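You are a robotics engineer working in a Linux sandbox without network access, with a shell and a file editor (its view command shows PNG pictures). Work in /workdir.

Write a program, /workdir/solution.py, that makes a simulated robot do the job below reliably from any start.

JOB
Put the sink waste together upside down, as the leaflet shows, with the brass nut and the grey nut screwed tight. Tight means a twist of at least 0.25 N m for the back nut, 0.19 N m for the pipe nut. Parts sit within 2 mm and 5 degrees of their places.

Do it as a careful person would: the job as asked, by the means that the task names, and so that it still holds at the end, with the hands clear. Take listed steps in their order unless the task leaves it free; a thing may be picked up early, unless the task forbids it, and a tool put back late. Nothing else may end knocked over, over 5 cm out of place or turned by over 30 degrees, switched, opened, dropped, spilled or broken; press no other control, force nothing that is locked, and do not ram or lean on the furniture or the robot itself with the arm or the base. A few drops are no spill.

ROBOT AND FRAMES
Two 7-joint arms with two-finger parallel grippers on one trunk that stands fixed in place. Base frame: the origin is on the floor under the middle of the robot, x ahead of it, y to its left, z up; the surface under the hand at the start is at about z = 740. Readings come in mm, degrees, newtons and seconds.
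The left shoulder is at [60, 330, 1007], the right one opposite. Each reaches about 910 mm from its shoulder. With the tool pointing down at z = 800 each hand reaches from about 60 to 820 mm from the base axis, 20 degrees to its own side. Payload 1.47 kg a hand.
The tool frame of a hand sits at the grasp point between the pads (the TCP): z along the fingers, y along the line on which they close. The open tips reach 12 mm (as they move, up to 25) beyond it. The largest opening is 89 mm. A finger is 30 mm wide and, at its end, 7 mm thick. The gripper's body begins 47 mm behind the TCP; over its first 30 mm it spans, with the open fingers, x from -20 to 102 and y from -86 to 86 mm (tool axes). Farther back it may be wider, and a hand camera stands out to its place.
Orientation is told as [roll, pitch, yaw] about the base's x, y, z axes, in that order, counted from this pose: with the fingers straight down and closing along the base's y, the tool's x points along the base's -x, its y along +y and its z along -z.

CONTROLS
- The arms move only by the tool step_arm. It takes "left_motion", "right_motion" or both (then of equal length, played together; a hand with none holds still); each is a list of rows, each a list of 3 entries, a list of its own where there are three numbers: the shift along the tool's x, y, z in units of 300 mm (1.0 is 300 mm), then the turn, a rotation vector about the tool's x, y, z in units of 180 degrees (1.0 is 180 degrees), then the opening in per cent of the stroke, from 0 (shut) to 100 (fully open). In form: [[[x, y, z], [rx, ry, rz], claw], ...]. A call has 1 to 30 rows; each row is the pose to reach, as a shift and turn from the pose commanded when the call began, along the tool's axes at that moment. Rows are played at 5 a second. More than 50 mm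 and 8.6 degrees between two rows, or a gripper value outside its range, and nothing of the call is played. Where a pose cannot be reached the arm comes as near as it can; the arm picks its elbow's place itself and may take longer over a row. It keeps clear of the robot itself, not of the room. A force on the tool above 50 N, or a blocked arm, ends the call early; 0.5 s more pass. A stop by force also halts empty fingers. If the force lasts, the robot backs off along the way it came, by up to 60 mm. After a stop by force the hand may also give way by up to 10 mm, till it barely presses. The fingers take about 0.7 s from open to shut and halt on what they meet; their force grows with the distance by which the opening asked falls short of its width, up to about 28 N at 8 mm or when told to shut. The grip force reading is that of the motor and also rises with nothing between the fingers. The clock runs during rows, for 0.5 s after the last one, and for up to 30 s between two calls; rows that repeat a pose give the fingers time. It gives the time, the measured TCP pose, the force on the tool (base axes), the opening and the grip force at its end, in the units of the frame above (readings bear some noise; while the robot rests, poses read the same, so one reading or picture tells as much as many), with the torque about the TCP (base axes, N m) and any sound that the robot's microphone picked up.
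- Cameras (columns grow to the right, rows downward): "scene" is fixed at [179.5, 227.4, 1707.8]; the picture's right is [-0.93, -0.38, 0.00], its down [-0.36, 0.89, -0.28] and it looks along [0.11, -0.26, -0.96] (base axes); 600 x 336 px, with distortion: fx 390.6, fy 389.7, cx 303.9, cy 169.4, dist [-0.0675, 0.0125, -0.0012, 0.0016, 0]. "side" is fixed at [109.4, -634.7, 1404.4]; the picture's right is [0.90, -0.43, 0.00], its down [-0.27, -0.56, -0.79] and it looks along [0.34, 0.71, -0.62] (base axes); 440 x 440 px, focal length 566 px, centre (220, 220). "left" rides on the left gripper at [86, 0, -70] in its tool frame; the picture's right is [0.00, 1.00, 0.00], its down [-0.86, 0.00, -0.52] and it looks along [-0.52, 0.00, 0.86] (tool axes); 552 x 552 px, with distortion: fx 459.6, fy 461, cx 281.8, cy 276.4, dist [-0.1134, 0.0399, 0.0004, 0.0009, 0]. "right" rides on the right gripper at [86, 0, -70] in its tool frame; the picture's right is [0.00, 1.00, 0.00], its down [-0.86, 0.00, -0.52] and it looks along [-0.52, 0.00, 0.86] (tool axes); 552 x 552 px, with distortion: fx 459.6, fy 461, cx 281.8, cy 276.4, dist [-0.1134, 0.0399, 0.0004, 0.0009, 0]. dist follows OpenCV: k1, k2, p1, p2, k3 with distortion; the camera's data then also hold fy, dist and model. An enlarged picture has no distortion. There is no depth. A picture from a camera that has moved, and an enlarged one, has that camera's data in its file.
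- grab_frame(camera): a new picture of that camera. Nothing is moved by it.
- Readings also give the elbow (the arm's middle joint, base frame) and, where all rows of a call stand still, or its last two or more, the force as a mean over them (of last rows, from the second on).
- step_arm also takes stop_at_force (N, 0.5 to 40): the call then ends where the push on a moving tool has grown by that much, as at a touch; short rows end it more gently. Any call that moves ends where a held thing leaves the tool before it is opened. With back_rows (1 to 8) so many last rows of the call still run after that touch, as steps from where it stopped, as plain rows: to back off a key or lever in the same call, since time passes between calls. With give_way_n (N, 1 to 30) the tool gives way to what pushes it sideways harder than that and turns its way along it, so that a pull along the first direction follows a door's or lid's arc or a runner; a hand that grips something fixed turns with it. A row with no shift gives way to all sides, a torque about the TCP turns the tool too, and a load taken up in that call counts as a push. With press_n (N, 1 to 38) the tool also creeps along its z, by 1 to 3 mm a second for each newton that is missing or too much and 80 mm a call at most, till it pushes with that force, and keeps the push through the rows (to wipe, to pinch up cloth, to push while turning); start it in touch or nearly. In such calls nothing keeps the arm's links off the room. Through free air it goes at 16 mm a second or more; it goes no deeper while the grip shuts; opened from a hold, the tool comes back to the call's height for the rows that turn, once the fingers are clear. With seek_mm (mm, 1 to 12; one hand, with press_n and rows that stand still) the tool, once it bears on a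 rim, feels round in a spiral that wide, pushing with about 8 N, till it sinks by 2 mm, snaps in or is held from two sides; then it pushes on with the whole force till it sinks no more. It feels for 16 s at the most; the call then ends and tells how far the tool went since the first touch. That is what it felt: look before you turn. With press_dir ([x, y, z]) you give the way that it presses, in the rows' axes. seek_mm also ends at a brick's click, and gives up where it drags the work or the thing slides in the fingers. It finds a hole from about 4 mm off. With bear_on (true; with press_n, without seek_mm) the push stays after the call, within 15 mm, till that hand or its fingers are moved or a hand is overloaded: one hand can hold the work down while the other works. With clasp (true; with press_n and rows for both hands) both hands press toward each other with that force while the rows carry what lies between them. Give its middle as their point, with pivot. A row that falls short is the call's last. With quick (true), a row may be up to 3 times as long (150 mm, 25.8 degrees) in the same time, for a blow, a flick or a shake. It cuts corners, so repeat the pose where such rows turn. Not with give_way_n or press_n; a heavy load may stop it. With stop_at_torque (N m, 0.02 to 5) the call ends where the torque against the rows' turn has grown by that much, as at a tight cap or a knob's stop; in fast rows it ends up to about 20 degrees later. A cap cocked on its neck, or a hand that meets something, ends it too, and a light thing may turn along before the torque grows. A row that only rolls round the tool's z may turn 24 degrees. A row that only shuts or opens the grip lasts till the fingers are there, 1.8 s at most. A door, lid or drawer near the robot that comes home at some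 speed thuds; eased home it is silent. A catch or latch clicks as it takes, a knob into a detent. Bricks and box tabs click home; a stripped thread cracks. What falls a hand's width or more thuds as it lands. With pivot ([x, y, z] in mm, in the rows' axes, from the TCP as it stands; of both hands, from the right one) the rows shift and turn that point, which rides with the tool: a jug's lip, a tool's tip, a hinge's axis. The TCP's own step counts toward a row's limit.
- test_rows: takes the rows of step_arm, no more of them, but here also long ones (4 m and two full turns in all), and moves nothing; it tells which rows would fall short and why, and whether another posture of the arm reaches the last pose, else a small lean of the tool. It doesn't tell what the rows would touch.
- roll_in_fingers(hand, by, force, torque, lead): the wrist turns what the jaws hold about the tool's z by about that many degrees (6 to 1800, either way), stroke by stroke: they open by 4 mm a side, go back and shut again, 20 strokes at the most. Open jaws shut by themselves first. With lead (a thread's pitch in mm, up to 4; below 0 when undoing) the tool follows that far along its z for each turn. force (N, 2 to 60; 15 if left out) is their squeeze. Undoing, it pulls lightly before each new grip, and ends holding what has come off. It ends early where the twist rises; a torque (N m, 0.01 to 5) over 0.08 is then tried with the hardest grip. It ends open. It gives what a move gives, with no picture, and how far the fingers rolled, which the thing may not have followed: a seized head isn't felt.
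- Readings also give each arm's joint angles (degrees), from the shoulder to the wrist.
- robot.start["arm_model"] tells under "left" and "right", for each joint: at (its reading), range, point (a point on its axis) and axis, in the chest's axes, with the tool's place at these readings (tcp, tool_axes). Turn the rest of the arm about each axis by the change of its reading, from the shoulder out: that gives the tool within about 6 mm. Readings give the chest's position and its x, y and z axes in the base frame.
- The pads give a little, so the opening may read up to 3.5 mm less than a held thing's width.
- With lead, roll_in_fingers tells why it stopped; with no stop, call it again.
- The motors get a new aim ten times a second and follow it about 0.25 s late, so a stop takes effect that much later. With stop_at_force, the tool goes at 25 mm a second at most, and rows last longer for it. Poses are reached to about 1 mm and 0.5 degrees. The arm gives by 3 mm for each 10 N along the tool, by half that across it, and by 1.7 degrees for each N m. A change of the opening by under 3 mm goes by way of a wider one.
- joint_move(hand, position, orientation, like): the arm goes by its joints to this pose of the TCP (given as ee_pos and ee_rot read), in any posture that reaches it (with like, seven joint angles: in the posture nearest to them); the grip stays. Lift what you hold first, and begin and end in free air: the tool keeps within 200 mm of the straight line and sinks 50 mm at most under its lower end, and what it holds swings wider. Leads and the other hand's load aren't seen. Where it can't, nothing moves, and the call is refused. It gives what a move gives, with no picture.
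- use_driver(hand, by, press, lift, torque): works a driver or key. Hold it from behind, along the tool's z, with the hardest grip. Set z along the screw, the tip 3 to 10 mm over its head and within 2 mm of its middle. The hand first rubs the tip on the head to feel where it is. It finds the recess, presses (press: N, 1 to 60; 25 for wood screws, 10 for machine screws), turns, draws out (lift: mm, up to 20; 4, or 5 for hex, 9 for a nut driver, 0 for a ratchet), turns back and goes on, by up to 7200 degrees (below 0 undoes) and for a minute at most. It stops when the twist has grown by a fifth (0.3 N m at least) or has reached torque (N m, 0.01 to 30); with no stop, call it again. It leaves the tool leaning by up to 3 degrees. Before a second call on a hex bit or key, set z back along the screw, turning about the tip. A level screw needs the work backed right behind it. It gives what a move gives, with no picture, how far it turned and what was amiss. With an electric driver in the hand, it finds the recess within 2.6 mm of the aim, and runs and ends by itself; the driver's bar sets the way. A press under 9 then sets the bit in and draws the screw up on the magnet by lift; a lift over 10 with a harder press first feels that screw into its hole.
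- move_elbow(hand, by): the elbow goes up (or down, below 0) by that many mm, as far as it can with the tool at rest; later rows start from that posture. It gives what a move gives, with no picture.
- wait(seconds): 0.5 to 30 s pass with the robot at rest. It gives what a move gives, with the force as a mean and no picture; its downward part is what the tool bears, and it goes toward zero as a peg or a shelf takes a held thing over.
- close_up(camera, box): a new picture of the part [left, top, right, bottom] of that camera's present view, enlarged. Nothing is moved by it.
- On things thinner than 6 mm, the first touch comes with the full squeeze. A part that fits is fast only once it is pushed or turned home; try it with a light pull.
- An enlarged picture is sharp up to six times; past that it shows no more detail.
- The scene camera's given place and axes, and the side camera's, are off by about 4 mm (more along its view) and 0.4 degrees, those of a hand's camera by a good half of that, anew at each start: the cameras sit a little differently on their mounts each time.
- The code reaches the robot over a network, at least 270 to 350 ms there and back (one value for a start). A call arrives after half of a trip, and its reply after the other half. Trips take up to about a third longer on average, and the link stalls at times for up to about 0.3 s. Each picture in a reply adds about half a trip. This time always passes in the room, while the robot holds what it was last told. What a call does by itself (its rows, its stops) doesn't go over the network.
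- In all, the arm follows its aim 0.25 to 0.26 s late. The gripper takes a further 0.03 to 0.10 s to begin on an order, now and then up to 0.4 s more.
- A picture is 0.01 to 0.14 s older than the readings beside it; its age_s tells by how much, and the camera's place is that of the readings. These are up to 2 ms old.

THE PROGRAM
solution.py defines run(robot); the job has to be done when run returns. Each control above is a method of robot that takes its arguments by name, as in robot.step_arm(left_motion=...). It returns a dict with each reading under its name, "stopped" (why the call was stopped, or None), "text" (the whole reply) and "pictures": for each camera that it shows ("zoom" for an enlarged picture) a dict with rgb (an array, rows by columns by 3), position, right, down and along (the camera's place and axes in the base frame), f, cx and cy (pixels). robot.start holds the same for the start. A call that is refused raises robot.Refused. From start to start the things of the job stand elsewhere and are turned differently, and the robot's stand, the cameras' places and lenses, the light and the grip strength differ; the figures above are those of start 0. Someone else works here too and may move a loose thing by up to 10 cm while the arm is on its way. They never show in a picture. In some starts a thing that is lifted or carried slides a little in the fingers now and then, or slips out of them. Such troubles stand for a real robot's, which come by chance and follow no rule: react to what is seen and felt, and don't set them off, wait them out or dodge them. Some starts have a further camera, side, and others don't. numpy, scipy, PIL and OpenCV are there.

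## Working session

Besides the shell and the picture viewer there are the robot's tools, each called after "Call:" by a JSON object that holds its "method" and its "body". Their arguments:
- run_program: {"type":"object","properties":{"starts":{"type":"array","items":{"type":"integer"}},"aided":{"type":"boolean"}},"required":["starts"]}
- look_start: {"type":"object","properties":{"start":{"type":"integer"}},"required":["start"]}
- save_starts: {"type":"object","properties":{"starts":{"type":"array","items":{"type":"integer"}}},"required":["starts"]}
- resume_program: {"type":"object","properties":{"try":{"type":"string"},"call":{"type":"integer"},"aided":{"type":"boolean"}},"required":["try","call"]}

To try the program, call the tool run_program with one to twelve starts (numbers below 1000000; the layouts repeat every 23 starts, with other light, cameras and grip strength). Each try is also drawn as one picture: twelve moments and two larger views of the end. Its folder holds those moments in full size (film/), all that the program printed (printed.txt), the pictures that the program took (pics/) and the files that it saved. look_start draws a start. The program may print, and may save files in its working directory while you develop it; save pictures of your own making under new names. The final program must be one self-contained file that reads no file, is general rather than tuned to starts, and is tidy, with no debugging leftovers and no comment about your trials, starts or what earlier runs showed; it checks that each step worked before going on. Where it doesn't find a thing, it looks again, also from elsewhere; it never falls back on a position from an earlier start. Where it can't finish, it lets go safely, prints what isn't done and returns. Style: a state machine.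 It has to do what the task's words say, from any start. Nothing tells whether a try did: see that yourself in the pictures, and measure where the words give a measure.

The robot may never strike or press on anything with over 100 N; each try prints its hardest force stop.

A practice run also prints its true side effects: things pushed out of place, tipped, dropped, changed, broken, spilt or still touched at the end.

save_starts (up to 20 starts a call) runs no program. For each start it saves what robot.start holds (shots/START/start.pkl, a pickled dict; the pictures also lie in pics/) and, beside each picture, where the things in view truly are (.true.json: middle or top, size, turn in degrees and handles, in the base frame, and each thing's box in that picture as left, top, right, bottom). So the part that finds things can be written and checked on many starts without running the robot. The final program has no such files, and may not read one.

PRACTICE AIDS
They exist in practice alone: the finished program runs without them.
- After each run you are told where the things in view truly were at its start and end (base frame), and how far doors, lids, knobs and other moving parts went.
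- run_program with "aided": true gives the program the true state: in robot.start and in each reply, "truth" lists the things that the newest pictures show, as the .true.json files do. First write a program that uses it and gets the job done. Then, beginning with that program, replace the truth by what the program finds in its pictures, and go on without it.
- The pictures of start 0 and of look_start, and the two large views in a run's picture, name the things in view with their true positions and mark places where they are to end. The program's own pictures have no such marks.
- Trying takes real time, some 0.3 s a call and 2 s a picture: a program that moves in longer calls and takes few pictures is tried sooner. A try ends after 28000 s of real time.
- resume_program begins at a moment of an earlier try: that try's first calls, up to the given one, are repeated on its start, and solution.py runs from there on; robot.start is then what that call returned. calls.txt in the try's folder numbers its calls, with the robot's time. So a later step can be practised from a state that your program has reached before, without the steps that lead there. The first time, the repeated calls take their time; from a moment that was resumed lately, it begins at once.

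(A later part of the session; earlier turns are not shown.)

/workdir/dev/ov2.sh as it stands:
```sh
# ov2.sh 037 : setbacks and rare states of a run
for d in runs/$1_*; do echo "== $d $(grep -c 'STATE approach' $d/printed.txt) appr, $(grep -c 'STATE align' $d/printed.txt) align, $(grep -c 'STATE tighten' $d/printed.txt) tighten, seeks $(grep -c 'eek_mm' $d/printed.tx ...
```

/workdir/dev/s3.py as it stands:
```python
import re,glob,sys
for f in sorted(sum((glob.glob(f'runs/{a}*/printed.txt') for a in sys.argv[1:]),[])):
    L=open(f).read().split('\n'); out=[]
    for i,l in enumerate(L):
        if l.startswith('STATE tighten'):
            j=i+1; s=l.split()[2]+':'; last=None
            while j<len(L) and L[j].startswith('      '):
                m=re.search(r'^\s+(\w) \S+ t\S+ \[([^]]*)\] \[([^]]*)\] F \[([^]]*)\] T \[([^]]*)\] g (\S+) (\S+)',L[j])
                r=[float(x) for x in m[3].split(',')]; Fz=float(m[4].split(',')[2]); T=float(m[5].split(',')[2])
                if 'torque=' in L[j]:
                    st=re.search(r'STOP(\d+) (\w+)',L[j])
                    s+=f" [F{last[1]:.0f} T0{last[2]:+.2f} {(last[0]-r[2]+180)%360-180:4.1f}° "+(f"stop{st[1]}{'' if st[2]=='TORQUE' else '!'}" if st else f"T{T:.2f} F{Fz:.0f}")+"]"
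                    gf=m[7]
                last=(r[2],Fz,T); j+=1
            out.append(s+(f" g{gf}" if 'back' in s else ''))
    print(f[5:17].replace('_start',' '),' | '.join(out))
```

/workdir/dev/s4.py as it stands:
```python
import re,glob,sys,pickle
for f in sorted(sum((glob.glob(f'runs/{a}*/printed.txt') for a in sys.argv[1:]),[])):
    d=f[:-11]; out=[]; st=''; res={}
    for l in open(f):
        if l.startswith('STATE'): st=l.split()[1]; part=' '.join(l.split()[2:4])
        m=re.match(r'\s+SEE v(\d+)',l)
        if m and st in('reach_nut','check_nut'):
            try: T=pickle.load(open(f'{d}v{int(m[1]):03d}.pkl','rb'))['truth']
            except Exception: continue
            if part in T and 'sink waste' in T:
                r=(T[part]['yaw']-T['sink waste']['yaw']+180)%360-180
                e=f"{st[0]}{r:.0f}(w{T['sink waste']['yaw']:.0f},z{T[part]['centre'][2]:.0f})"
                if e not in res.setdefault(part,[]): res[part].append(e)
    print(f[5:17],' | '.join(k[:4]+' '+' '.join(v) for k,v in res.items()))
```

Call:
{"method": "run_program", "body": {"starts": [176,177,178,179,180,181,182,183,184,186,190,191]}}

```text
start 176: the program ran to its end; ended at 729 s after 294 calls; force stops 0; side effects: none; picture: runs/040_start176/film.png
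truly, at the start (base frame, mm): rubber washer middle [430.0, 175.0, 758.0], turned -90.0 degrees; fibre washer middle [335.0, 175.0, 758.0], turned -90.0 degrees; collar seal middle [230.0, 217.0, 747.0], turned -97.0 degrees; tail pipe middle [478.0, -79.0, 795.0], turned 74.0 degrees; trap nut middle [459.0, -166.0, 758.0], turned -169.0 degrees; cone seal middle [268.0, -73.0, 752.0], turned 1.0 degrees; back nut middle [264.0, 53.0, 753.0], turned -174.0 degrees; pipe nut middle [237.0, -232.0, 753.0], turned -8.0 degrees; teal cloth middle [383.0, 334.0, 758.0]; sink waste middle [380.0, -10.0, 771.0], turned -90.0 degrees; parts board middle [380.0, -10.0, 748.0], turned -90.0 degrees; leaflet middle [636.0, -29.0, 873.0], turned -90.0 degrees; orange towel middle [624.0, 346.0, 760.0]
truly, at the end (base frame, mm): rubber washer middle [381.0, -5.0, 753.0], turned 140.0 degrees; fibre washer middle [380.0, -4.0, 758.0], turned 140.0 degrees; collar seal middle [380.0, -5.0, 794.0], turned -152.0 degrees; tail pipe middle [380.0, -4.0, 843.0], turned 48.0 degrees; trap nut middle [380.0, -5.0, 819.0], turned 160.0 degrees; cone seal middle [380.0, -4.0, 820.0], turned 42.0 degrees; back nut middle [380.0, -5.0, 767.0], turned 82.0 degrees; pipe nut middle [380.0, -5.0, 796.0], turned -43.0 degrees; divider middle [390.0, -550.0, 774.0], turned 0.0 degrees; divider middle [390.0, -595.0, 774.0], turned 0.0 degrees; divider middle [390.0, -640.0, 774.0], turned 0.0 degrees; slotted block middle [390.0, -595.0, 749.0], turned 0.0 degrees; teal cloth middle [383.0, 334.0, 758.0]; linen tray middle [480.0, -390.0, 763.0], turned -90.0 degrees
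                                                                                                                                                                                                                                                                                                                                                                                                                                                                                                                                                                                                                                                                                                                                                                                                                                                                                                                                                                                                                                                                                                                                                                                                                                                                                                                                                                                                                                                                                                                                                                                                                                                                                                                                                                                                                                                                                                                                                                                                                                                                                                                                                                                                                                                                                                                                                                                                                                                                                                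                                                                       
END t 729.2 stack 9 tight 2

start 177: the program ran to its end; ended at 698 s after 277 calls; force stops 0; side effects: none; picture: runs/040_start177/film.png
truly, at the start (base frame, mm): rubber washer middle [480.0, 175.0, 758.0], turned -90.0 degrees; fibre washer middle [385.0, 175.0, 758.0], turned -90.0 degrees; collar seal middle [543.0, -109.0, 752.0], turned -134.0 degrees; tail pipe middle [338.0, -220.0, 795.0], turned 149.0 degrees; trap nut middle [509.0, -204.0, 758.0], turned 83.0 degrees; cone seal middle [295.0, -45.0, 747.0], turned 9.0 degrees; back nut middle [475.0, 87.0, 755.0], turned -90.0 degrees; pipe nut middle [337.0, -123.0, 761.0], turned 28.0 degrees; sink waste middle [430.0, -10.0, 771.0], turned -90.0 degrees; parts board middle [430.0, -10.0, 748.0], turned -90.0 degrees; linen tray middle [530.0, -390.0, 763.0], turned -90.0 degrees; leaflet middle [726.0, -37.0, 873.0], turned -97.0 degrees; teal cloth middle [433.0, 334.0, 758.0]
truly, at the end (base frame, mm): rubber washer middle [430.0, -11.0, 753.0], turned 83.0 degrees; fibre washer middle [430.0, -11.0, 758.0], turned 98.0 degrees; collar seal middle [431.0, -10.0, 794.0], turned 157.0 degrees; tail pipe middle [431.0, -10.0, 843.0], turned 143.0 degrees; trap nut middle [431.0, -9.0, 819.0], turned 103.0 degrees; cone seal middle [431.0, -10.0, 820.0], turned -19.0 degrees; back nut middle [431.0, -10.0, 767.0], turned 77.0 degrees; pipe nut middle [431.0, -10.0, 796.0], turned -69.0 degrees; divider middle [440.0, -550.0, 774.0], turned 0.0 degrees; divider middle [440.0, -595.0, 774.0], turned 0.0 degrees; divider middle [440.0, -640.0, 774.0], turned 0.0 degrees; slotted block middle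 [440.0, -595.0, 749.0], turned 0.0 degrees; teal cloth middle [433.0, 334.0, 758.0]; linen tray middle [530.0, -390.0, 763.0], turned -90.0 degrees
                                                                                                                                                                                                                                                                                                                                                                                                                                                                                                                                                                                                                                                                                                                                                                                                                                                                                                                                                                                                                                                                                                                                                                                                                                                                                                                                                                                                                                                                                                                                                                                                                                                                                                                                                                                                                                                                                                                                                                                                                                                                                                                                                                                                                                                                                                                                           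                                                                                                                                                                                                                            
END t 698.1 stack 9 tight 2

start 178: the program ran to its end; ended at 835 s after 342 calls; force stops 1, the hardest at 50 N; side effects: none; picture: runs/040_start178/film.png
truly, at the start (base frame, mm): rubber washer middle [430.0, 275.0, 758.0], turned -90.0 degrees; fibre washer middle [335.0, 275.0, 758.0], turned -90.0 degrees; collar seal middle [462.0, 91.0, 755.0], turned -134.0 degrees; tail pipe middle [259.0, -82.0, 787.0], turned 167.0 degrees; trap nut middle [359.0, 2.0, 758.0], turned 26.0 degrees; cone seal middle [401.0, -126.0, 755.0], turned 136.0 degrees; back nut middle [425.0, 187.0, 755.0], turned -90.0 degrees; pipe nut middle [242.0, 104.0, 753.0], turned 80.0 degrees; leaflet middle [635.0, 71.0, 873.0], turned -86.0 degrees; sink waste middle [380.0, 90.0, 771.0], turned -90.0 degrees; parts board middle [380.0, 90.0, 748.0], turned -90.0 degrees; linen tray middle [480.0, -290.0, 763.0], turned -90.0 degrees; teal cloth middle [383.0, 434.0, 758.0]; orange towel middle [624.0, 446.0, 760.0]; divider middle [390.0, -450.0, 774.0], turned 0.0 degrees
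truly, at the end (base frame, mm): rubber washer middle [377.0, 93.0, 753.0], turned -77.0 degrees; fibre washer middle [376.0, 92.0, 758.0], turned -152.0 degrees; collar seal middle [377.0, 92.0, 794.0], turned -173.0 degrees; tail pipe middle [377.0, 92.0, 843.0], turned 45.0 degrees; trap nut middle [378.0, 92.0, 819.0], turned -45.0 degrees; cone seal middle [378.0, 92.0, 820.0], turned -180.0 degrees; back nut middle [377.0, 92.0, 767.0], turned 172.0 degrees; pipe nut middle [377.0, 92.0, 796.0], turned 8.0 degrees; divider middle [390.0, -540.0, 774.0], turned 0.0 degrees; divider middle [390.0, -495.0, 774.0], turned 0.0 degrees; divider middle [390.0, -450.0, 774.0], turned 0.0 degrees; slotted block middle [390.0, -495.0, 749.0], turned 0.0 degrees; teal cloth middle [383.0, 434.0, 758.0]; linen tray middle [480.0, -290.0, 763.0], turned -90.0 degrees
                                                                                                                                                                                                                                                                                                                                                                                                                                                                                                                                                                                                                                                                                                                                                                                                                                                                                                                                                                                                                                                                                                                                                                                                                                                                                                                                                                                                                                                                                                                                                                                    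                                                                                                                                                                                                                                                                                                                                                                                                                                                                                                                                                                                                                                                                                                                                                                                                                                                                                                                                                                                   
END t 835.2 stack 9 tight 2

start 179: the program ran to its end; ended at 770 s after 306 calls; force stops 0; side effects: none; picture: runs/040_start179/film.png
truly, at the start (base frame, mm): rubber washer middle [580.0, 125.0, 758.0], turned -90.0 degrees; fibre washer middle [485.0, 125.0, 758.0], turned -90.0 degrees; collar seal middle [396.0, 38.0, 747.0], turned 103.0 degrees; tail pipe middle [614.0, -220.0, 795.0], turned 0.0 degrees; trap nut middle [626.0, -86.0, 758.0], turned -144.0 degrees; cone seal middle [419.0, -157.0, 752.0], turned -165.0 degrees; back nut middle [575.0, 37.0, 755.0], turned -90.0 degrees; pipe nut middle [514.0, -239.0, 761.0], turned 107.0 degrees; sink waste middle [530.0, -60.0, 771.0], turned -90.0 degrees; parts board middle [530.0, -60.0, 748.0], turned -90.0 degrees; teal cloth middle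 [533.0, 284.0, 758.0]; leaflet middle [827.0, -101.0, 873.0], turned -88.0 degrees; linen tray middle [630.0, -440.0, 763.0], turned -90.0 degrees
truly, at the end (base frame, mm): rubber washer middle [536.0, -60.0, 753.0], turned 149.0 degrees; fibre washer middle [536.0, -60.0, 758.0], turned 178.0 degrees; collar seal middle [536.0, -59.0, 794.0], turned 54.0 degrees; tail pipe middle [536.0, -59.0, 843.0], turned -19.0 degrees; trap nut middle [537.0, -60.0, 819.0], turned -128.0 degrees; cone seal middle [536.0, -60.0, 820.0], turned -150.0 degrees; back nut middle [536.0, -59.0, 767.0], turned 154.0 degrees; pipe nut middle [536.0, -59.0, 796.0], turned 106.0 degrees; divider middle [540.0, -600.0, 774.0], turned 0.0 degrees; divider middle [540.0, -645.0, 774.0], turned 0.0 degrees; divider middle [540.0, -690.0, 774.0], turned 0.0 degrees; slotted block middle [540.0, -645.0, 749.0], turned 0.0 degrees
                                                                                                                                                                                                                                                                                                                                                                                                                                                                                                                                                                                                                                                                                                                                                                                                                                                                                                                                                                                                                                                                                                                                                                                                                                                                                                                                                                                                                                                                                                                                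                                                                                                                                                                                                                                                                                                                                                                                                                                                                                                                                                                                                                                                                                                                                                                                                                                                                                                                                                                                                                                       
END t 769.7 stack 9 tight 2

start 180: the program ran to its end; ended at 720 s after 286 calls; force stops 0; side effects: none; picture: runs/040_start180/film.png
truly, at the start (base frame, mm): rubber washer middle [480.0, 275.0, 758.0], turned -90.0 degrees; fibre washer middle [385.0, 275.0, 758.0], turned -90.0 degrees; collar seal middle [358.0, 114.0, 755.0], turned -89.0 degrees; tail pipe middle [527.0, -95.0, 795.0], turned -4.0 degrees; trap nut middle [394.0, 182.0, 758.0], turned -173.0 degrees; cone seal middle [289.0, -106.0, 747.0], turned 120.0 degrees; back nut middle [491.0, 182.0, 755.0], turned 178.0 degrees; pipe nut middle [324.0, 21.0, 760.0], turned 55.0 degrees; teal cloth middle [433.0, 434.0, 758.0]; sink waste middle [430.0, 90.0, 771.0], turned -90.0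 degrees; parts board middle [430.0, 90.0, 748.0], turned -90.0 degrees; leaflet middle [713.0, 56.0, 873.0], turned -95.0 degrees; orange towel middle [674.0, 446.0, 760.0]; linen tray middle [530.0, -290.0, 763.0], turned -90.0 degrees
truly, at the end (base frame, mm): rubber washer middle [431.0, 87.0, 753.0], turned -118.0 degrees; fibre washer middle [430.0, 87.0, 758.0], turned -15.0 degrees; collar seal middle [430.0, 86.0, 794.0], turned -92.0 degrees; tail pipe middle [430.0, 86.0, 843.0], turned 20.0 degrees; trap nut middle [430.0, 86.0, 819.0], turned 173.0 degrees; cone seal middle [430.0, 86.0, 820.0], turned 174.0 degrees; back nut middle [430.0, 87.0, 767.0], turned -93.0 degrees; pipe nut middle [430.0, 87.0, 796.0], turned 65.0 degrees; divider middle [440.0, -540.0, 774.0], turned 0.0 degrees; divider middle [440.0, -495.0, 774.0], turned 0.0 degrees; divider middle [440.0, -450.0, 774.0], turned 0.0 degrees; teal cloth middle [433.0, 434.0, 758.0]; slotted block middle [440.0, -495.0, 749.0], turned 0.0 degrees
                                                                                                                                                                                                                                                                                                                                                                                                                                                                                                                                                                                                                                                                                                                                                                                                                                                                                                                                                                                                                                                                                                                                                                                                                                                                                                                                                                                                       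                                                                                                                                                                                                                                                                                                                                                                                                                                                                                                                                                                                                                                                                                                                                                                                                                                                                                                                                                                                                                                                                                                                                                                
END t 720.1 stack 9 tight 2

start 181: the program ran to its end; ended at 724 s after 291 calls; force stops 0; side effects: none; picture: runs/040_start181/film.png
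truly, at the start (base frame, mm): rubber washer middle [580.0, 125.0, 758.0], turned -90.0 degrees; fibre washer middle [485.0, 125.0, 758.0], turned -90.0 degrees; collar seal middle [447.0, -120.0, 755.0], turned -140.0 degrees; tail pipe middle [607.0, -228.0, 795.0], turned -126.0 degrees; trap nut middle [638.0, -41.0, 756.0], turned -5.0 degrees; cone seal middle [388.0, -186.0, 747.0], turned 176.0 degrees; back nut middle [575.0, 37.0, 755.0], turned -90.0 degrees; pipe nut middle [433.0, -30.0, 761.0], turned -153.0 degrees; teal cloth middle [533.0, 284.0, 758.0]; sink waste middle [530.0, -60.0, 771.0], turned -90.0 degrees; parts board middle [530.0, -60.0, 748.0], turned -90.0 degrees; orange towel middle [774.0, 296.0, 760.0]
truly, at the end (base frame, mm): rubber washer middle [531.0, -61.0, 753.0], turned 137.0 degrees; fibre washer middle [531.0, -61.0, 758.0], turned 122.0 degrees; collar seal middle [532.0, -60.0, 794.0], turned 122.0 degrees; tail pipe middle [531.0, -60.0, 843.0], turned 150.0 degrees; trap nut middle [532.0, -61.0, 819.0], turned -35.0 degrees; cone seal middle [531.0, -61.0, 820.0], turned -167.0 degrees; back nut middle [532.0, -60.0, 767.0], turned 146.0 degrees; pipe nut middle [532.0, -60.0, 796.0], turned 94.0 degrees
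                                                                                                                                                                                                                                                                                                                                                                                                                                                                                                                                                                                                                                                                                                                                                                                                                                                                                                                                                                                                                                                                                                                                                                                                                                                                                                                                                                                                                                                                                                                                                                                                                                                                                                                                                                                                                                                                                                                                                                                                                                                                                                                                                                                                                                                                                                                                                                                                                                                                                                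                                                                       
END t 723.7 stack 9 tight 2

start 182: the program ran to its end; ended at 716 s after 283 calls; force stops 0; side effects: none; picture: runs/040_start182/film.png
truly, at the start (base frame, mm): rubber washer middle [530.0, 175.0, 758.0], turned -90.0 degrees; fibre washer middle [435.0, 175.0, 758.0], turned -90.0 degrees; collar seal middle [567.0, 55.0, 755.0], turned 10.0 degrees; tail pipe middle [493.0, -123.0, 795.0], turned -153.0 degrees; trap nut middle [537.0, -213.0, 758.0], turned 94.0 degrees; cone seal middle [366.0, 63.0, 752.0], turned -60.0 degrees; back nut middle [578.0, -20.0, 755.0], turned 94.0 degrees; pipe nut middle [388.0, -188.0, 761.0], turned 42.0 degrees; teal cloth middle [483.0, 334.0, 758.0]; sink waste middle [480.0, -10.0, 771.0], turned -90.0 degrees; parts board middle [480.0, -10.0, 748.0], turned -90.0 degrees; leaflet middle [755.0, -36.0, 873.0], turned -86.0 degrees; linen tray middle [580.0, -390.0, 763.0], turned -90.0 degrees; orange towel middle [724.0, 346.0, 760.0]
truly, at the end (base frame, mm): rubber washer middle [482.0, -8.0, 753.0], turned 176.0 degrees; fibre washer middle [483.0, -7.0, 758.0], turned 175.0 degrees; collar seal middle [483.0, -7.0, 794.0], turned -52.0 degrees; tail pipe middle [482.0, -7.0, 843.0], turned 157.0 degrees; trap nut middle [483.0, -7.0, 819.0], turned 59.0 degrees; cone seal middle [482.0, -7.0, 820.0], turned -103.0 degrees; back nut middle [483.0, -8.0, 767.0], turned 23.0 degrees; pipe nut middle [483.0, -8.0, 796.0], turned 12.0 degrees; divider middle [490.0, -550.0, 774.0], turned 0.0 degrees; divider middle [490.0, -595.0, 774.0], turned 0.0 degrees; divider middle [490.0, -640.0, 774.0], turned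 0.0 degrees; slotted block middle [490.0, -595.0, 749.0], turned 0.0 degrees; teal cloth middle [483.0, 334.0, 758.0]
                                                                                                                                                                                                                                                                                                                                                                                                                                                                                                                                                                                                                                                                                                                                                                                                                                                                                                                                                                                                                                                                                                                                                                                                                                                                                                                                                                                                                                                                                                                                                                                                                                                                                                                                                                                                                                                                                                                                                                                                                                                                                                                                                                                                                                                                                                                                                                         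                                                                                                                                                                                              
END t 715.4 stack 9 tight 2

start 183: the program ran to its end; ended at 790 s after 305 calls; force stops 0; side effects: none; picture: runs/040_start183/film.png
truly, at the start (base frame, mm): rubber washer middle [480.0, 225.0, 758.0], turned -90.0 degrees; fibre washer middle [385.0, 225.0, 758.0], turned -90.0 degrees; collar seal middle [546.0, 116.0, 748.0], turned 95.0 degrees; tail pipe middle [278.0, 18.0, 758.0], turned 95.0 degrees; trap nut middle [454.0, -175.0, 758.0], turned -107.0 degrees; cone seal middle [529.0, 11.0, 755.0], turned 77.0 degrees; back nut middle [320.0, 107.0, 754.0], turned 168.0 degrees; pipe nut middle [346.0, -137.0, 761.0], turned -31.0 degrees; teal cloth middle [433.0, 384.0, 758.0]; sink waste middle [430.0, 40.0, 771.0], turned -90.0 degrees; orange towel middle [674.0, 396.0, 760.0]; linen tray middle [530.0, -340.0, 763.0], turned -90.0 degrees; parts board middle [430.0, 40.0, 748.0], turned -90.0 degrees; leaflet middle [704.0, 30.0, 873.0], turned -97.0 degrees; divider middle [440.0, -500.0, 774.0], turned 0.0 degrees
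truly, at the end (base frame, mm): rubber washer middle [423.0, 52.0, 753.0], turned 134.0 degrees; fibre washer middle [422.0, 51.0, 758.0], turned 134.0 degrees; collar seal middle [423.0, 51.0, 794.0], turned 46.0 degrees; tail pipe middle [423.0, 52.0, 843.0], turned -88.0 degrees; trap nut middle [423.0, 52.0, 819.0], turned -91.0 degrees; cone seal middle [423.0, 51.0, 820.0], turned 89.0 degrees; back nut middle [423.0, 52.0, 767.0], turned 72.0 degrees; pipe nut middle [423.0, 52.0, 796.0], turned -42.0 degrees; divider middle [440.0, -500.0, 774.0], turned 0.0 degrees; divider middle [440.0, -545.0, 774.0], turned 0.0 degrees; divider middle [440.0, -590.0, 774.0], turned 0.0 degrees; slotted block middle [440.0, -545.0, 749.0], turned 0.0 degrees; teal cloth middle [433.0, 384.0, 758.0]; linen tray middle [530.0, -340.0, 763.0], turned -90.0 degrees
                                                                                                                                                                                                                                                                                                                                                                                                                                                                                                                                                                                                                                                                                                                                                                                                                                                                                                                                                                                                                                                                                                                                                                                                                                                                                                                                                                                                                                                                                                                                                                                       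                                                                                                                                                                                                                                                                                                                                                                                                                                                                                                                                                                                                                                                                                                                                                                                                                                                                                                                                                                                
END t 789.9 stack 9 tight 2

start 184: the program ran to its end; ended at 699 s after 279 calls; force stops 1, the hardest at 50 N; side effects: none; picture: runs/040_start184/film.png
truly, at the start (base frame, mm): rubber washer middle [430.0, 175.0, 758.0], turned -90.0 degrees; fibre washer middle [335.0, 175.0, 758.0], turned -90.0 degrees; collar seal middle [236.0, 165.0, 747.0], turned 45.0 degrees; tail pipe middle [373.0, -180.0, 795.0], turned 45.0 degrees; trap nut middle [247.0, -183.0, 750.0], turned -47.0 degrees; cone seal middle [321.0, 93.0, 755.0], turned 125.0 degrees; back nut middle [425.0, 87.0, 755.0], turned -90.0 degrees; pipe nut middle [479.0, -26.0, 761.0], turned 149.0 degrees; teal cloth middle [383.0, 334.0, 758.0]; orange towel middle [624.0, 346.0, 760.0]; sink waste middle [380.0, -10.0, 771.0], turned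 -90.0 degrees; parts board middle [380.0, -10.0, 748.0], turned -90.0 degrees; leaflet middle [667.0, -12.0, 873.0], turned -91.0 degrees; linen tray middle [480.0, -390.0, 763.0], turned -90.0 degrees
truly, at the end (base frame, mm): rubber washer middle [377.0, -7.0, 753.0], turned -127.0 degrees; fibre washer middle [376.0, -7.0, 758.0], turned -173.0 degrees; collar seal middle [378.0, -7.0, 794.0], turned 15.0 degrees; tail pipe middle [378.0, -7.0, 843.0], turned 75.0 degrees; trap nut middle [378.0, -7.0, 819.0], turned -31.0 degrees; cone seal middle [378.0, -7.0, 820.0], turned 109.0 degrees; back nut middle [377.0, -7.0, 767.0], turned -147.0 degrees; pipe nut middle [377.0, -7.0, 796.0], turned 134.0 degrees; divider middle [390.0, -550.0, 774.0], turned 0.0 degrees; divider middle [390.0, -595.0, 774.0], turned 0.0 degrees; divider middle [390.0, -640.0, 774.0], turned 0.0 degrees; slotted block middle [390.0, -595.0, 749.0], turned 0.0 degrees; teal cloth middle [383.0, 334.0, 758.0]; linen tray middle [480.0, -390.0, 763.0], turned -90.0 degrees
                                                                                                                                                                                                                                                                                                                                                                                                                                                                                                                                                                                                                                                                                                                                                                                                                                                                                                                                                                                                                                                                                                                                                                                                                                                                                                                                                                        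                                                                                                                                                                                                                                                                                                                                                                                                                                                                                                                                                                                                                                                                                                                                                                                                                                                                                                                                                                                                                                                                                                                                                                                               
END t 698.8 stack 9 tight 2

start 186: the program ran to its end; ended at 720 s after 289 calls; force stops 0; side effects: none; picture: runs/040_start186/film.png
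truly, at the start (base frame, mm): rubber washer middle [430.0, 175.0, 758.0], turned -90.0 degrees; fibre washer middle [335.0, 175.0, 758.0], turned -90.0 degrees; collar seal middle [271.0, -95.0, 752.0], turned -78.0 degrees; tail pipe middle [529.0, -9.0, 758.0], turned -109.0 degrees; trap nut middle [359.0, -148.0, 758.0], turned 119.0 degrees; cone seal middle [238.0, -210.0, 747.0], turned -89.0 degrees; back nut middle [425.0, 87.0, 755.0], turned -90.0 degrees; pipe nut middle [273.0, 31.0, 759.0], turned 21.0 degrees; teal cloth middle [383.0, 334.0, 758.0]; sink waste middle [380.0, -10.0, 771.0], turned -90.0 degrees; parts board middle [380.0, -10.0, 748.0], turned -90.0 degrees; orange towel middle [624.0, 346.0, 760.0]; linen tray middle [480.0, -390.0, 763.0], turned -90.0 degrees; leaflet middle [680.0, -9.0, 873.0], turned -80.0 degrees
truly, at the end (base frame, mm): rubber washer middle [379.0, -12.0, 753.0], turned -167.0 degrees; fibre washer middle [379.0, -11.0, 758.0], turned 148.0 degrees; collar seal middle [379.0, -11.0, 794.0], turned -107.0 degrees; tail pipe middle [379.0, -12.0, 843.0], turned 162.0 degrees; trap nut middle [378.0, -12.0, 819.0], turned 150.0 degrees; cone seal middle [378.0, -12.0, 820.0], turned -83.0 degrees; back nut middle [379.0, -11.0, 767.0], turned -159.0 degrees; pipe nut middle [379.0, -11.0, 796.0], turned -36.0 degrees; divider middle [390.0, -550.0, 774.0], turned 0.0 degrees; divider middle [390.0, -595.0, 774.0], turned 0.0 degrees; divider middle [390.0, -640.0, 774.0], turned 0.0 degrees; slotted block middle [390.0, -595.0, 749.0], turned 0.0 degrees; teal cloth middle [383.0, 334.0, 758.0]; linen tray middle [480.0, -390.0, 763.0], turned -90.0 degrees
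                                                                                                                                                                                                                                                                                                                                                                                                                                                                                                                                                                                                                                                                                                                                                                                                                                                                                                                                                                                                                                                                                                                                                                                                                                                                                                                                                                                                                                                                                                                                                                                                                                                                                                                                                                                                                                                                                                                                                                                                                                                                                                                                                                                                                                                                                                                                                                                                                                                                                                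                                                                       
END t 719.3 stack 9 tight 2

start 190: the program ran to its end; ended at 785 s after 314 calls; force stops 0; side effects: none; picture: runs/040_start190/film.png
truly, at the start (base frame, mm): rubber washer middle [430.0, 225.0, 758.0], turned -90.0 degrees; fibre washer middle [335.0, 225.0, 758.0], turned -90.0 degrees; collar seal middle [433.0, 140.0, 755.0], turned -100.0 degrees; tail pipe middle [524.0, -30.0, 758.0], turned 98.0 degrees; trap nut middle [393.0, -157.0, 758.0], turned -175.0 degrees; cone seal middle [310.0, -177.0, 755.0], turned -38.0 degrees; back nut middle [262.0, 55.0, 753.0], turned -46.0 degrees; pipe nut middle [305.0, -73.0, 761.0], turned -112.0 degrees; sink waste middle [380.0, 40.0, 771.0], turned -90.0 degrees; leaflet middle [665.0, 40.0, 873.0], turned -82.0 degrees; parts board middle [380.0, 40.0, 748.0], turned -90.0 degrees; teal cloth middle [383.0, 384.0, 758.0]; linen tray middle [480.0, -340.0, 763.0], turned -90.0 degrees; orange towel middle [624.0, 396.0, 760.0]
truly, at the end (base frame, mm): rubber washer middle [374.0, 42.0, 753.0], turned -163.0 degrees; fibre washer middle [375.0, 41.0, 758.0], turned -157.0 degrees; collar seal middle [374.0, 42.0, 794.0], turned -158.0 degrees; tail pipe middle [373.0, 42.0, 843.0], turned 37.0 degrees; trap nut middle [374.0, 42.0, 819.0], turned -131.0 degrees; cone seal middle [373.0, 42.0, 820.0], turned -49.0 degrees; back nut middle [374.0, 42.0, 767.0], turned -148.0 degrees; pipe nut middle [374.0, 42.0, 796.0], turned 143.0 degrees; divider middle [390.0, -500.0, 774.0], turned 0.0 degrees; divider middle [390.0, -545.0, 774.0], turned 0.0 degrees; divider middle [390.0, -590.0, 774.0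], turned 0.0 degrees; slotted block middle [390.0, -545.0, 749.0], turned 0.0 degrees; teal cloth middle [383.0, 384.0, 758.0]; linen tray middle [480.0, -340.0, 763.0], turned -90.0 degrees
                                                                                                                                                                                                                                                                                                                                                                                                                                                                                                                                                                                                                                                                                                                                                                                                                                                                                                                                                                                                                                                                                                                                                                                                                                                                                                                                                                                                                                                                                                                                                                                                                                                                                                                                                                                                                                                                                                                                                                                                                                                                                                                                                                                                                                                                                                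                                                                                                                                                                                                                                                                       
END t 784.5 stack 9 tight 2

start 191: the program ran to its end; ended at 819 s after 345 calls; force stops 0; side effects: none; picture: runs/040_start191/film.png
truly, at the start (base frame, mm): rubber washer middle [480.0, 225.0, 758.0], turned -90.0 degrees; fibre washer middle [385.0, 225.0, 758.0], turned -90.0 degrees; collar seal middle [344.0, 125.0, 755.0], turned 178.0 degrees; tail pipe middle [268.0, -50.0, 758.0], turned 95.0 degrees; trap nut middle [522.0, -163.0, 758.0], turned 131.0 degrees; cone seal middle [433.0, -79.0, 755.0], turned -74.0 degrees; back nut middle [535.0, 93.0, 755.0], turned 177.0 degrees; pipe nut middle [308.0, -122.0, 757.0], turned -177.0 degrees; sink waste middle [430.0, 40.0, 771.0], turned -90.0 degrees; parts board middle [430.0, 40.0, 748.0], turned -90.0 degrees; leaflet middle [696.0, 17.0, 873.0], turned -93.0 degrees; teal cloth middle [433.0, 384.0, 758.0]; linen tray middle [530.0, -340.0, 763.0], turned -90.0 degrees; orange towel middle [674.0, 396.0, 760.0]
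truly, at the end (base frame, mm): rubber washer middle [426.0, 49.0, 753.0], turned -164.0 degrees; fibre washer middle [427.0, 49.0, 758.0], turned -136.0 degrees; collar seal middle [427.0, 49.0, 794.0], turned 117.0 degrees; tail pipe middle [427.0, 49.0, 843.0], turned 84.0 degrees; trap nut middle [427.0, 49.0, 819.0], turned 84.0 degrees; cone seal middle [427.0, 49.0, 820.0], turned -23.0 degrees; back nut middle [427.0, 49.0, 767.0], turned 68.0 degrees; pipe nut middle [427.0, 49.0, 796.0], turned -141.0 degrees; divider middle [440.0, -500.0, 774.0], turned 0.0 degrees; divider middle [440.0, -545.0, 774.0], turned 0.0 degrees; divider middle [440.0, -590.0, 774.0], turned 0.0 degrees; slotted block middle [440.0, -545.0, 749.0], turned 0.0 degrees; teal cloth middle [433.0, 384.0, 758.0]; linen tray middle [530.0, -340.0, 763.0], turned -90.0 degrees
                                                                                                                                                                                                                                                                                                                                                                                                                                                                                                                                                                                                                                                                                                                                                                                                                                                                                                                                                                                                                                                                                                                                                                                                                                                                                                                                                                                                                                                                                                                                                                                    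                                                                                                                                                                                                                                                                                                                                                                                                                                                                                                                                                                                                                                                                                                                                                                                                                                                                                                                                                                                   
END t 818.6 stack 9 tight 2
```

```bash
cd /workdir && sh dev/ov2.sh 040 | cut -c1-200; python dev/s3.py 040 | cut -c1-220; grep -h "limit at 50" runs/040_*/printed.txt | cut -c1-260
```

```text
== runs/040_start176 8 appr, 8 align, 2 tighten, seeks 2 
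== runs/040_start177 8 appr, 8 align, 2 tighten, seeks 0 
== runs/040_start178 13 appr, 10 align, 2 tighten, seeks 1       1 STATE check_top       2 STATE find_part       1 STATE make_room       1 STATE set_down       1 STATE shake_down 
Setback: moving the tail pipe: stopped in row 19 (right hand): the held thing left the tool
== runs/040_start179 10 appr, 9 align, 2 tighten, seeks 2       1 STATE find_part 
Setback: moving the cone seal: stopped in row 11 (left hand): the held thing left the tool
== runs/040_start180 9 appr, 9 align, 2 tighten, seeks 0 
== runs/040_start181 8 appr, 8 align, 2 tighten, seeks 0       1 STATE shake_down 
== runs/040_start182 8 appr, 9 align, 2 tighten, seeks 0 
== runs/040_start183 9 appr, 9 align, 2 tighten, seeks 2 
Setback: the tail pipe sticks on its way down
== runs/040_start184 8 appr, 8 align, 2 tighten, seeks 0 
== runs/040_start186 9 appr, 8 align, 2 tighten, seeks 0 
== runs/040_start190 10 appr, 10 align, 2 tighten, seeks 1       2 STATE find_part 
Setback: moving the trap nut: stopped in row 17 (right hand): the held thing left the tool
== runs/040_start191 12 appr, 12 align, 2 tighten, seeks 3 
Setback: the fingers did not close on the fibre washer
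Setback: the cone seal sticks on its way down
Setback: the cone seal sticks on its way down
040 176 back: [F38 T0+0.01 10.5° stop6] [F36 T0-0.02  2.0° stop3] g28.0 | pipe: [F36 T0-0.04 10.6° stop6] [F36 T0+0.06  0.2° stop2]
040 177 back: [F37 T0+0.04 29.0° T0.48 F36] [F38 T0+0.06  0.3° stop2] g21.4 | pipe: [F35 T0-0.09 11.1° stop5] [F34 T0+0.12  2.0° stop3]
040 178 back: [F38 T0-0.05 24.7° stop11!] [F36 T0+0.00  0.3° stop2] g27.7 | pipe: [F35 T0+0.00 14.8° stop8] [F34 T0-0.08  0.4° stop2]
040 179 back: [F35 T0+0.02 29.2° T0.51 F37] [F36 T0-0.16  2.4° stop3] g24.8 | pipe: [F36 T0+0.00 15.1° stop8] [F34 T0-0.02  0.4° stop2]
040 180 back: [F38 T0-0.01  6.7° stop4] [F37 T0-0.03  0.1° stop2] g28.3 | pipe: [F34 T0-0.06 24.2° stop11] [F35 T0-0.09  0.2° stop2]
040 181 back: [F38 T0+0.15 14.2° stop6] [F37 T0-0.06  0.4° stop2] g24.1 | pipe: [F35 T0+0.00 12.0° stop7] [F34 T0+0.01  0.1° stop2]
040 182 back: [F38 T0-0.06 28.8° T0.43 F40] [F39 T0+0.10  0.4° stop2] g27.4 | pipe: [F35 T0-0.05 11.1° stop6] [F36 T0+0.15  1.2° stop2]
040 183 back: [F36 T0+0.17 28.9° T0.35 F34] [F37 T0+0.16  0.4° stop2] g28.2 | pipe: [F35 T0+0.11 18.8° stop8] [F34 T0+0.06  0.5° stop2]
040 184 back: [F37 T0+0.12 20.3° stop10!] [F36 T0-0.06  4.0° stop3] g28.0 | pipe: [F34 T0-0.05 10.1° stop6] [F36 T0-0.07  0.2° stop2]
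040 186 back: [F39 T0-0.05 29.3° T0.11 F33] [F38 T0-0.11  0.3° stop2] g27.6 | pipe: [F37 T0+0.00 13.8° stop7] [F35 T0+0.03  0.2° stop2]
040 190 back: [F37 T0-0.04  5.4° stop3] [F38 T0+0.00  0.3° stop2] g20.7 | pipe: [F37 T0+0.09 14.1° stop7] [F35 T0+0.07  0.1° stop2]
040 191 back: [F35 T0+0.02 29.3° T0.27 F33] [F37 T0+0.26  0.7° stop2] g23.2 | pipe: [F35 T0+0.10 15.6° stop7] [F34 T0+0.12  0.7° stop2]
      r step_11 t316.5 [378.9, 91.1, 783.6] [0.0, -0.1, -44.6] F [0.0, -0.1, -0.3] T [-0.03, 0.01, 0.0] g 61.8 27.7 q [55, 26, -2, 114, 1, 39, -83] STOP11 the force on the tool passed its limit at 50 N (the readings are from after the stop)  torque=0.50
      r step_11 t321.7 [379.1, -8.7, 783.8] [0.0, 0.0, -50.6] F [-1.4, -2.1, 6.4] T [-0.26, 0.21, 0.03] g 61.0 27.8 q [51, 15, -6, 132, 2, 32, -86] STOP10 the force on the tool passed its limit at 50 N (the readings are from after the stop)  torque=0.50
```

```bash
cd /workdir && ls dev; awk '/STATE screw back/,/STATE check_nut back/' runs/040_start186/printed.txt | cut -c1-200 | tail -18; ls runs | sed 's/_.*//' | sort | uniq -c | tr '\n' ' '
```

```text
arm0.py
brief.sh
build.sh
col.pkl
col.py
collect.py
dbg.py
dump.py
e1.py
e2.py
e3.py
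e4.py
e5.py
e6.py
e7.py
e8.py
ed.py
exp.py
exp_drop.py
exp_shift.py
explib.py
grid.py
k1.py
k2.py
k3.py
lay.py
lint.py
list.py
mock.py
mock0.log
model0.py
mont.py
mont2.py
mounts.pkl
nuts.py
ov.py
ov2.sh
p1.py
p10.py
p2.py
p3.py
p4.py
p5.py
p6.py
p7.py
p8.py
p9.py
prof.py
push.py
q1.py
rect.py
s1.py
s2.py
s3.py
s4.py
s5.py
short.sh
show.py
slide.py
solution_collect.py
stiff.py
stiff2.py
t0.py
t1.py
t10.py
t2.py
t3.py
t3r.py
t4.py
t5.py
t6.py
t7.py
t8.py
t9.py
vis0.py
vl.py
vlib.py
      r step_23 t295.1 [379.0, -10.6, 784.6] [0.2, 0.0, -30.0] F [-0.3, -0.3, 13.8] T [0.01, 0.02, -0.01] g 61.8 28.1 q [51, 14, -6, 132, 2, 32, -107]   
      r step_29 t296.4 [379.5, -11.4, 783.6] [0.0, 0.2, -36.8] F [-1.1, 0.4, 0.5] T [0.0, -0.06, -0.03] g 61.8 27.7 q [51, 14, -6, 132, 3, 32, -100] STOP3 TORQUE  torque=0.10
      r step_9 t299.4 [379.8, -10.5, 784.7] [0.1, 0.2, -29.9] F [0.5, -1.3, 12.7] T [-0.02, 0.03, 0.03] g 61.8 28.1 q [50, 14, -5, 132, 2, 32, -107]   
      r step_29 t300.6 [378.0, -10.5, 783.6] [0.0, 0.0, -36.5] F [-1.7, -1.2, 2.2] T [-0.22, 0.19, 0.01] g 61.8 27.9 q [50, 14, -5, 132, 2, 32, -100] STOP3 TORQUE  torque=0.10
      r step_9 t303.9 [380.4, -10.5, 784.3] [-0.1, 0.1, -29.9] F [-0.9, -1.4, 12.1] T [-0.04, 0.04, 0.17] g 61.2 28.3 q [49, 14, -4, 132, 2, 33, -106]   
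STATE tighten back nut t303.9 cpu25
      r step_5 t305.7 [380.7, -10.3, 783.7] [0.0, -0.1, -30.2] F [-0.18, -1.54, 27.94] T [0.17, -0.1, 0.26] g 61.2 27.4 q [49, 15, -4, 132, 1, 32, -106]   
      r step_4 t307.3 [380.8, -10.3, 783.6] [0.0, 0.1, -30.3] F [-2.2, -3.8, 38.77] T [0.07, -0.09, -0.05] g 61.2 28.1 q [48, 15, -3, 132, 2, 32, -106]   
      r step_11 t312.0 [380.2, -7.9, 783.5] [0.0, -0.1, -59.6] F [1.5, 2.5, 33.4] T [0.2, -0.29, 0.11] g 61.2 27.8 q [53, 15, -8, 131, 3, 32, -78]   torque=0.50
      r step_4 t314.5 [379.4, -9.4, 783.6] [0.0, 0.1, -59.9] F [-0.2, 0.0, -0.1] T [-0.01, 0.0, -0.01] g 61.2 27.2 q [52, 15, -7, 132, 3, 32, -77]   
      r step_6 t316.6 [379.7, -9.3, 783.5] [0.0, 0.2, -59.8] F [-3.18, -1.52, 29.45] T [0.21, -0.4, 0.15] g 61.2 27.7 q [52, 15, -7, 132, 4, 32, -78]   
      r step_4 t318.3 [379.7, -9.2, 783.5] [-0.1, 0.1, -59.8] F [-4.74, -2.06, 38.38] T [0.35, -0.71, -0.11] g 61.2 27.9 q [52, 15, -7, 132, 3, 32, -77]   
      r step_6 t319.4 [380.2, -9.0, 783.7] [-0.1, 0.0, -60.1] F [1.0, 1.3, 0.3] T [-0.03, 0.03, -0.01] g 60.8 27.6 q [55, 15, -9, 132, 4, 33, -78] STOP2 TORQUE  torque=0.31
      r step_2 t320.7 [380.0, -11.2, 784.0] [0.0, 0.0, -60.1] F [-2.4, 0.4, 2.2] T [-0.07, 0.12, -0.05] g 60.8 27.4 q [54, 15, -9, 132, 4, 32, -78]   
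      r step_4 t323.4 [379.9, -11.1, 785.6] [0.0, 0.0, -60.1] F [-1.4, 0.3, 0.7] T [0.01, -0.03, 0.0] g 77.6 0.0 q [54, 14, -9, 132, 4, 33, -78]   
STATE check back nut t323.4 cpu25
      r step_9 t326.5 [373.2, -1.0, 866.5] [0.2, 0.0, -60.1] F [-0.19, -0.05, 0.52] T [0.02, -0.05, -0.01] g 88.2 0.1 q [55, 4, -9, 129, 1, 45, -74]   
STATE check_nut back nut t326.5 cpu25
      1 003       1 004       1 005       1 006       1 007       1 008       1 009       1 010       1 011       1 012       1 013       1 014       2 015      12 016      11 017       1 018       1 019       1 020       1 021       1 022       1 023       1 024       2 025      12 026      12 027       1 028       1 029       1 030       1 031       2 032      12 033      12 034      12 035      12 036      12 037      12 038       6 039      12 040 
```

```bash
cd /workdir && python dev/s4.py 02 03 2>&1 | grep back | cut -c1-170 | tail -70
```

```text
025_start2/p back r15(w-90,z777) r6(w-131,z767) r3(w-164,z767) c1(w162,z767) | pipe r177(w163,z805) r-172(w150,z801) r-161(w138,z796) r-171(w95,z796) r-172(w43,z796) r-17
026_start69/ back r-17(w-90,z777) c-32(w-89,z777) r-32(w-89,z777) c-23(w-128,z767) r-23(w-128,z767) c-25(w140,z767) r-25(w140,z767) c-26(w97,z767) r-26(w97,z767) c-27(w54
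026_start70/ back r-15(w-90,z777) c-18(w-89,z777) r-18(w-89,z777) c-20(w-114,z767) r-20(w-114,z767) c-22(w9,z767) r-22(w9,z767) c-23(w-36,z767) r-23(w-36,z767) c-24(w-51,
026_start71/ back r14(w-90,z777) c8(w-152,z767) r8(w-152,z767) c7(w138,z767) r7(w138,z767) c7(w-112,z767) | pipe r119(w-110,z805) c119(w167,z796)
026_start73/ back r16(w-90,z777) c9(w-126,z767) r9(w-126,z767) c8(w64,z767) r8(w64,z767) c6(w27,z767) r6(w27,z767) c6(w-24,z767) r6(w-24,z767) c5(w-55,z767) r5(w-55,z767)
026_start74/ back r107(w-90,z777) c100(w-102,z767) r100(w-102,z767) c99(w5,z767) r99(w5,z767) c98(w-121,z767) r98(w-121,z767) c98(w-148,z767) r98(w-148,z767) c98(w61,z767
026_start76/ back r-92(w-90,z777) c-95(w-85,z777) r-95(w-85,z777) c-98(w-122,z767) r-98(w-122,z767) c-100(w47,z767) | pipe r169(w47,z805) c169(w-82,z796)
026_start79/ back r174(w-90,z777) c174(w-103,z777) r174(w-103,z777) c171(w-134,z767) | pipe r-71(w-134,z805) c-70(w155,z796)
026_start82/ back r-30(w-90,z777) c-36(w-114,z767) r-36(w-114,z767) c-37(w149,z767) r-37(w149,z767) c-38(w42,z767) | pipe r-16(w42,z805) c-16(w161,z796)
026_start84/ back r-100(w-89,z777) c-105(w-102,z767) r-105(w-102,z767) c-107(w162,z767) r-107(w162,z767) c-108(w-103,z767) r-108(w-103,z767) c-108(w150,z767) r-108(w150,z
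026_start88/ back r-92(w-90,z777) c-97(w-98,z777) r-97(w-98,z777) c-116(w-93,z776) r-116(w-93,z776) c-174(w-66,z776) r-174(w-66,z776) c-98(w-174,z767) r-98(w-174,z767) c-
026_start90/ back r-176(w-90,z777) c160(w-79,z776) r160(w-79,z776) c177(w-144,z767) r177(w-144,z767) c176(w172,z767) r176(w172,z767) c175(w-117,z767) r175(w-117,z767) c17
027_start75/ back r18(w-90,z777) c14(w-134,z767) r14(w-134,z767) c13(w-152,z767) r13(w-152,z767) c13(w-178,z767) | pipe c114(w-178,z805) r114(w-178,z805) c122(w105,z796)
027_start77/ back r169(w-82,z777) c165(w-131,z767) r165(w-131,z767) c165(w-168,z767) r165(w-168,z767) c165(w167,z767) r165(w167,z767) c163(w96,z767) r163(w96,z767) c163(w
027_start78/ back r-161(w-91,z777) c-166(w-146,z767) r-166(w-146,z767) c-167(w168,z767) r-167(w168,z767) c-168(w146,z767) | pipe r124(w147,z805) c132(w106,z796)
027_start80/ back r0(w-90,z777) c-4(w-126,z767) r-4(w-126,z767) c-5(w-167,z767) r-5(w-167,z767) c-5(w162,z767) r-5(w162,z767) c-6(w124,z767) r-6(w124,z767) c-6(w-46,z767)
027_start81/ back r-16(w-89,z777) c-19(w-107,z767) r-19(w-107,z767) c-20(w-129,z767) r-20(w-129,z767) c-21(w-150,z767) | pipe r-49(w-150,z805) c-42(w169,z796)
027_start83/ back r14(w-87,z777) c12(w-123,z767) | pipe c78(w-125,z805) r78(w-125,z805) c89(w176,z796)
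027_start85/ back r-15(w-90,z777) c-20(w-115,z767) r-20(w-115,z767) c-21(w-163,z767) r-21(w-163,z767) c-21(w166,z767) r-21(w166,z767) c-22(w117,z767) r-22(w117,z767) c-22
027_start86/ back r14(w-90,z777) c9(w-110,z767) r9(w-110,z767) c9(w-127,z767) r9(w-127,z767) c9(w-154,z767) r9(w-154,z767) c8(w-177,z767) r8(w-177,z767) c8(w120,z767) r8(
027_start87/ back r-15(w-91,z777) c-18(w-107,z767) r-18(w-107,z767) c-18(w-147,z767) r-18(w-147,z767) c-19(w168,z767) r-19(w168,z767) c-20(w137,z767) | pipe c-9(w135,z805
027_start89/ back r-15(w-90,z777) c-18(w-125,z767) | pipe c-26(w-126,z805) r-26(w-126,z805) c-20(w153,z796)
027_start91/ back r-154(w-90,z777) c-158(w-142,z767) | pipe r157(w-142,z805) c46(w-160,z802) r46(w-160,z802) c38(w170,z798) r38(w170,z798) c166(w119,z796)
027_start95/ back r0(w-90,z777) c-3(w-133,z767) r-3(w-133,z767) c-5(w-143,z767) r-5(w-143,z767) c-5(w125,z767)
032_start83/ back r-29(w-90,z777) c-36(w-125,z767) r-36(w-125,z767) c-37(w-161,z767) | pipe r111(w-161,z805)
032_start89/ back r-15(w-90,z777) c-20(w-141,z767) r-20(w-141,z767) c-22(w99,z767) r-22(w99,z767) c-22(w59,z767) r-22(w59,z767) c-22(w-121,z767) r-22(w-121,z767) c-23(w-1
033_start100 back r146(w-89,z777) c141(w-126,z767) | pipe r48(w-126,z805) c48(w-175,z796)
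033_start101 back r-163(w-90,z777) c-168(w-102,z767) | pipe r38(w-102,z805) c39(w-119,z796)
033_start102 back r-171(w-90,z777) c-178(w-115,z767) | pipe r-90(w-115,z805) c-90(w-161,z796)
033_start103 back r-15(w-90,z777) c-22(w77,z767) | pipe r-103(w77,z805) c-104(w45,z796)
033_start104 back r-1(w-90,z777) c-6(w-98,z767) | pipe r-84(w-98,z805) c-83(w-118,z796)
033_start105 back r15(w-90,z777) c9(w-102,z767) | pipe r100(w-105,z805) c99(w-124,z796)
033_start106 back r-30(w-90,z777) c-35(w-98,z767) | pipe r33(w-98,z805) c33(w-128,z796)
033_start107 back r-144(w-90,z777) c-150(w0,z767) | pipe r65(w-1,z805) c64(w-22,z796)
033_start97/ back r91(w-90,z777) c86(w-95,z767) | pipe r-104(w-94,z805) c-104(w-111,z796)
033_start98/ back r43(w-90,z777) c37(w-111,z767) r37(w-111,z767) c35(w-141,z767) | pipe r3(w-146,z805) c3(w129,z796)
033_start99/ back r-122(w-90,z777) c-127(w-112,z767) | pipe r-5(w-111,z805) c-5(w-133,z796)
035_start122 back r-100(w-90,z777) c-104(w-120,z767)
035_start125 back r162(w-90,z777) c157(w-128,z767)
035_start126 back r81(w-90,z777) c75(w-108,z767) r75(w-108,z767) c74(w-136,z767)
035_start127 back r-26(w-90,z777) c-31(w-92,z767) | pipe r-93(w-92,z805) c-93(w-135,z796)
035_start128 back r-29(w-90,z777) c-37(w-122,z767)
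035_start130 back r-99(w-90,z777) c-104(w-87,z767) | pipe r120(w-87,z805) c120(w-115,z796)
035_start137 back r-147(w-90,z777) c-153(w86,z767) | pipe r-136(w86,z805) c-136(w10,z796)
036_start140 back r-17(w-92,z777) c-23(w-142,z767) | pipe r141(w-144,z805) c141(w171,z796)
036_start141 back r25(w-90,z777) c19(w-43,z767) | pipe r106(w-41,z805) c106(w-111,z796)
036_start142 back r120(w-93,z777) c115(w-96,z767) | pipe r166(w-96,z805) c166(w-114,z796)
036_start143 back r135(w-89,z777) c129(w-127,z767) | pipe r-70(w-127,z805) c-59(w-151,z796)
036_start144 back r13(w-90,z777) c7(w-115,z767) | pipe r16(w-115,z805) c16(w-169,z796)
036_start145 back r-76(w-90,z777) c-82(w-106,z767) | pipe r-70(w-106,z805) c-70(w-133,z796)
036_start146 back r102(w-90,z777) c96(w-121,z767) | pipe r56(w-121,z805) c57(w166,z796)
036_start147 back r-168(w-90,z777) c-174(w-125,z767) | pipe r31(w-129,z805) c31(w-157,z796)
036_start148 back r-160(w-90,z777) c-165(w-102,z767) r-165(w-102,z767) c-166(w-131,z767) | pipe r-67(w-131,z805) c-66(w-180,z796)
036_start149 back r-2(w-91,z777) c-8(w-137,z767) | pipe r104(w-137,z805) c104(w-170,z796)
036_start150 back r-10(w-90,z777) c-16(w-112,z767)
036_start151 back r-18(w-90,z777) c-24(w-120,z767) | pipe r148(w-123,z805) c148(w-138,z796)
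039_start160 back r-131(w-90,z777) c-138(w-132,z767) | pipe r158(w-131,z805) c158(w-161,z796)
039_start163 back r-3(w-90,z777) c-9(w-131,z767) | pipe r136(w-131,z805) c136(w-138,z796)
039_start164 back r30(w-90,z777) c25(w-101,z767) | pipe r143(w-104,z805) c143(w157,z796)
039_start167 back r14(w-90,z777) c9(w-125,z767) | pipe r0(w-125,z805) c0(w-143,z796)
039_start168 back r-109(w-89,z777) c-114(w30,z767) | pipe r-124(w31,z805) c-124(w12,z796)
039_start171 back r-156(w-90,z777) c-162(w8,z767) | pipe r145(w9,z805) c145(w-6,z796)
```

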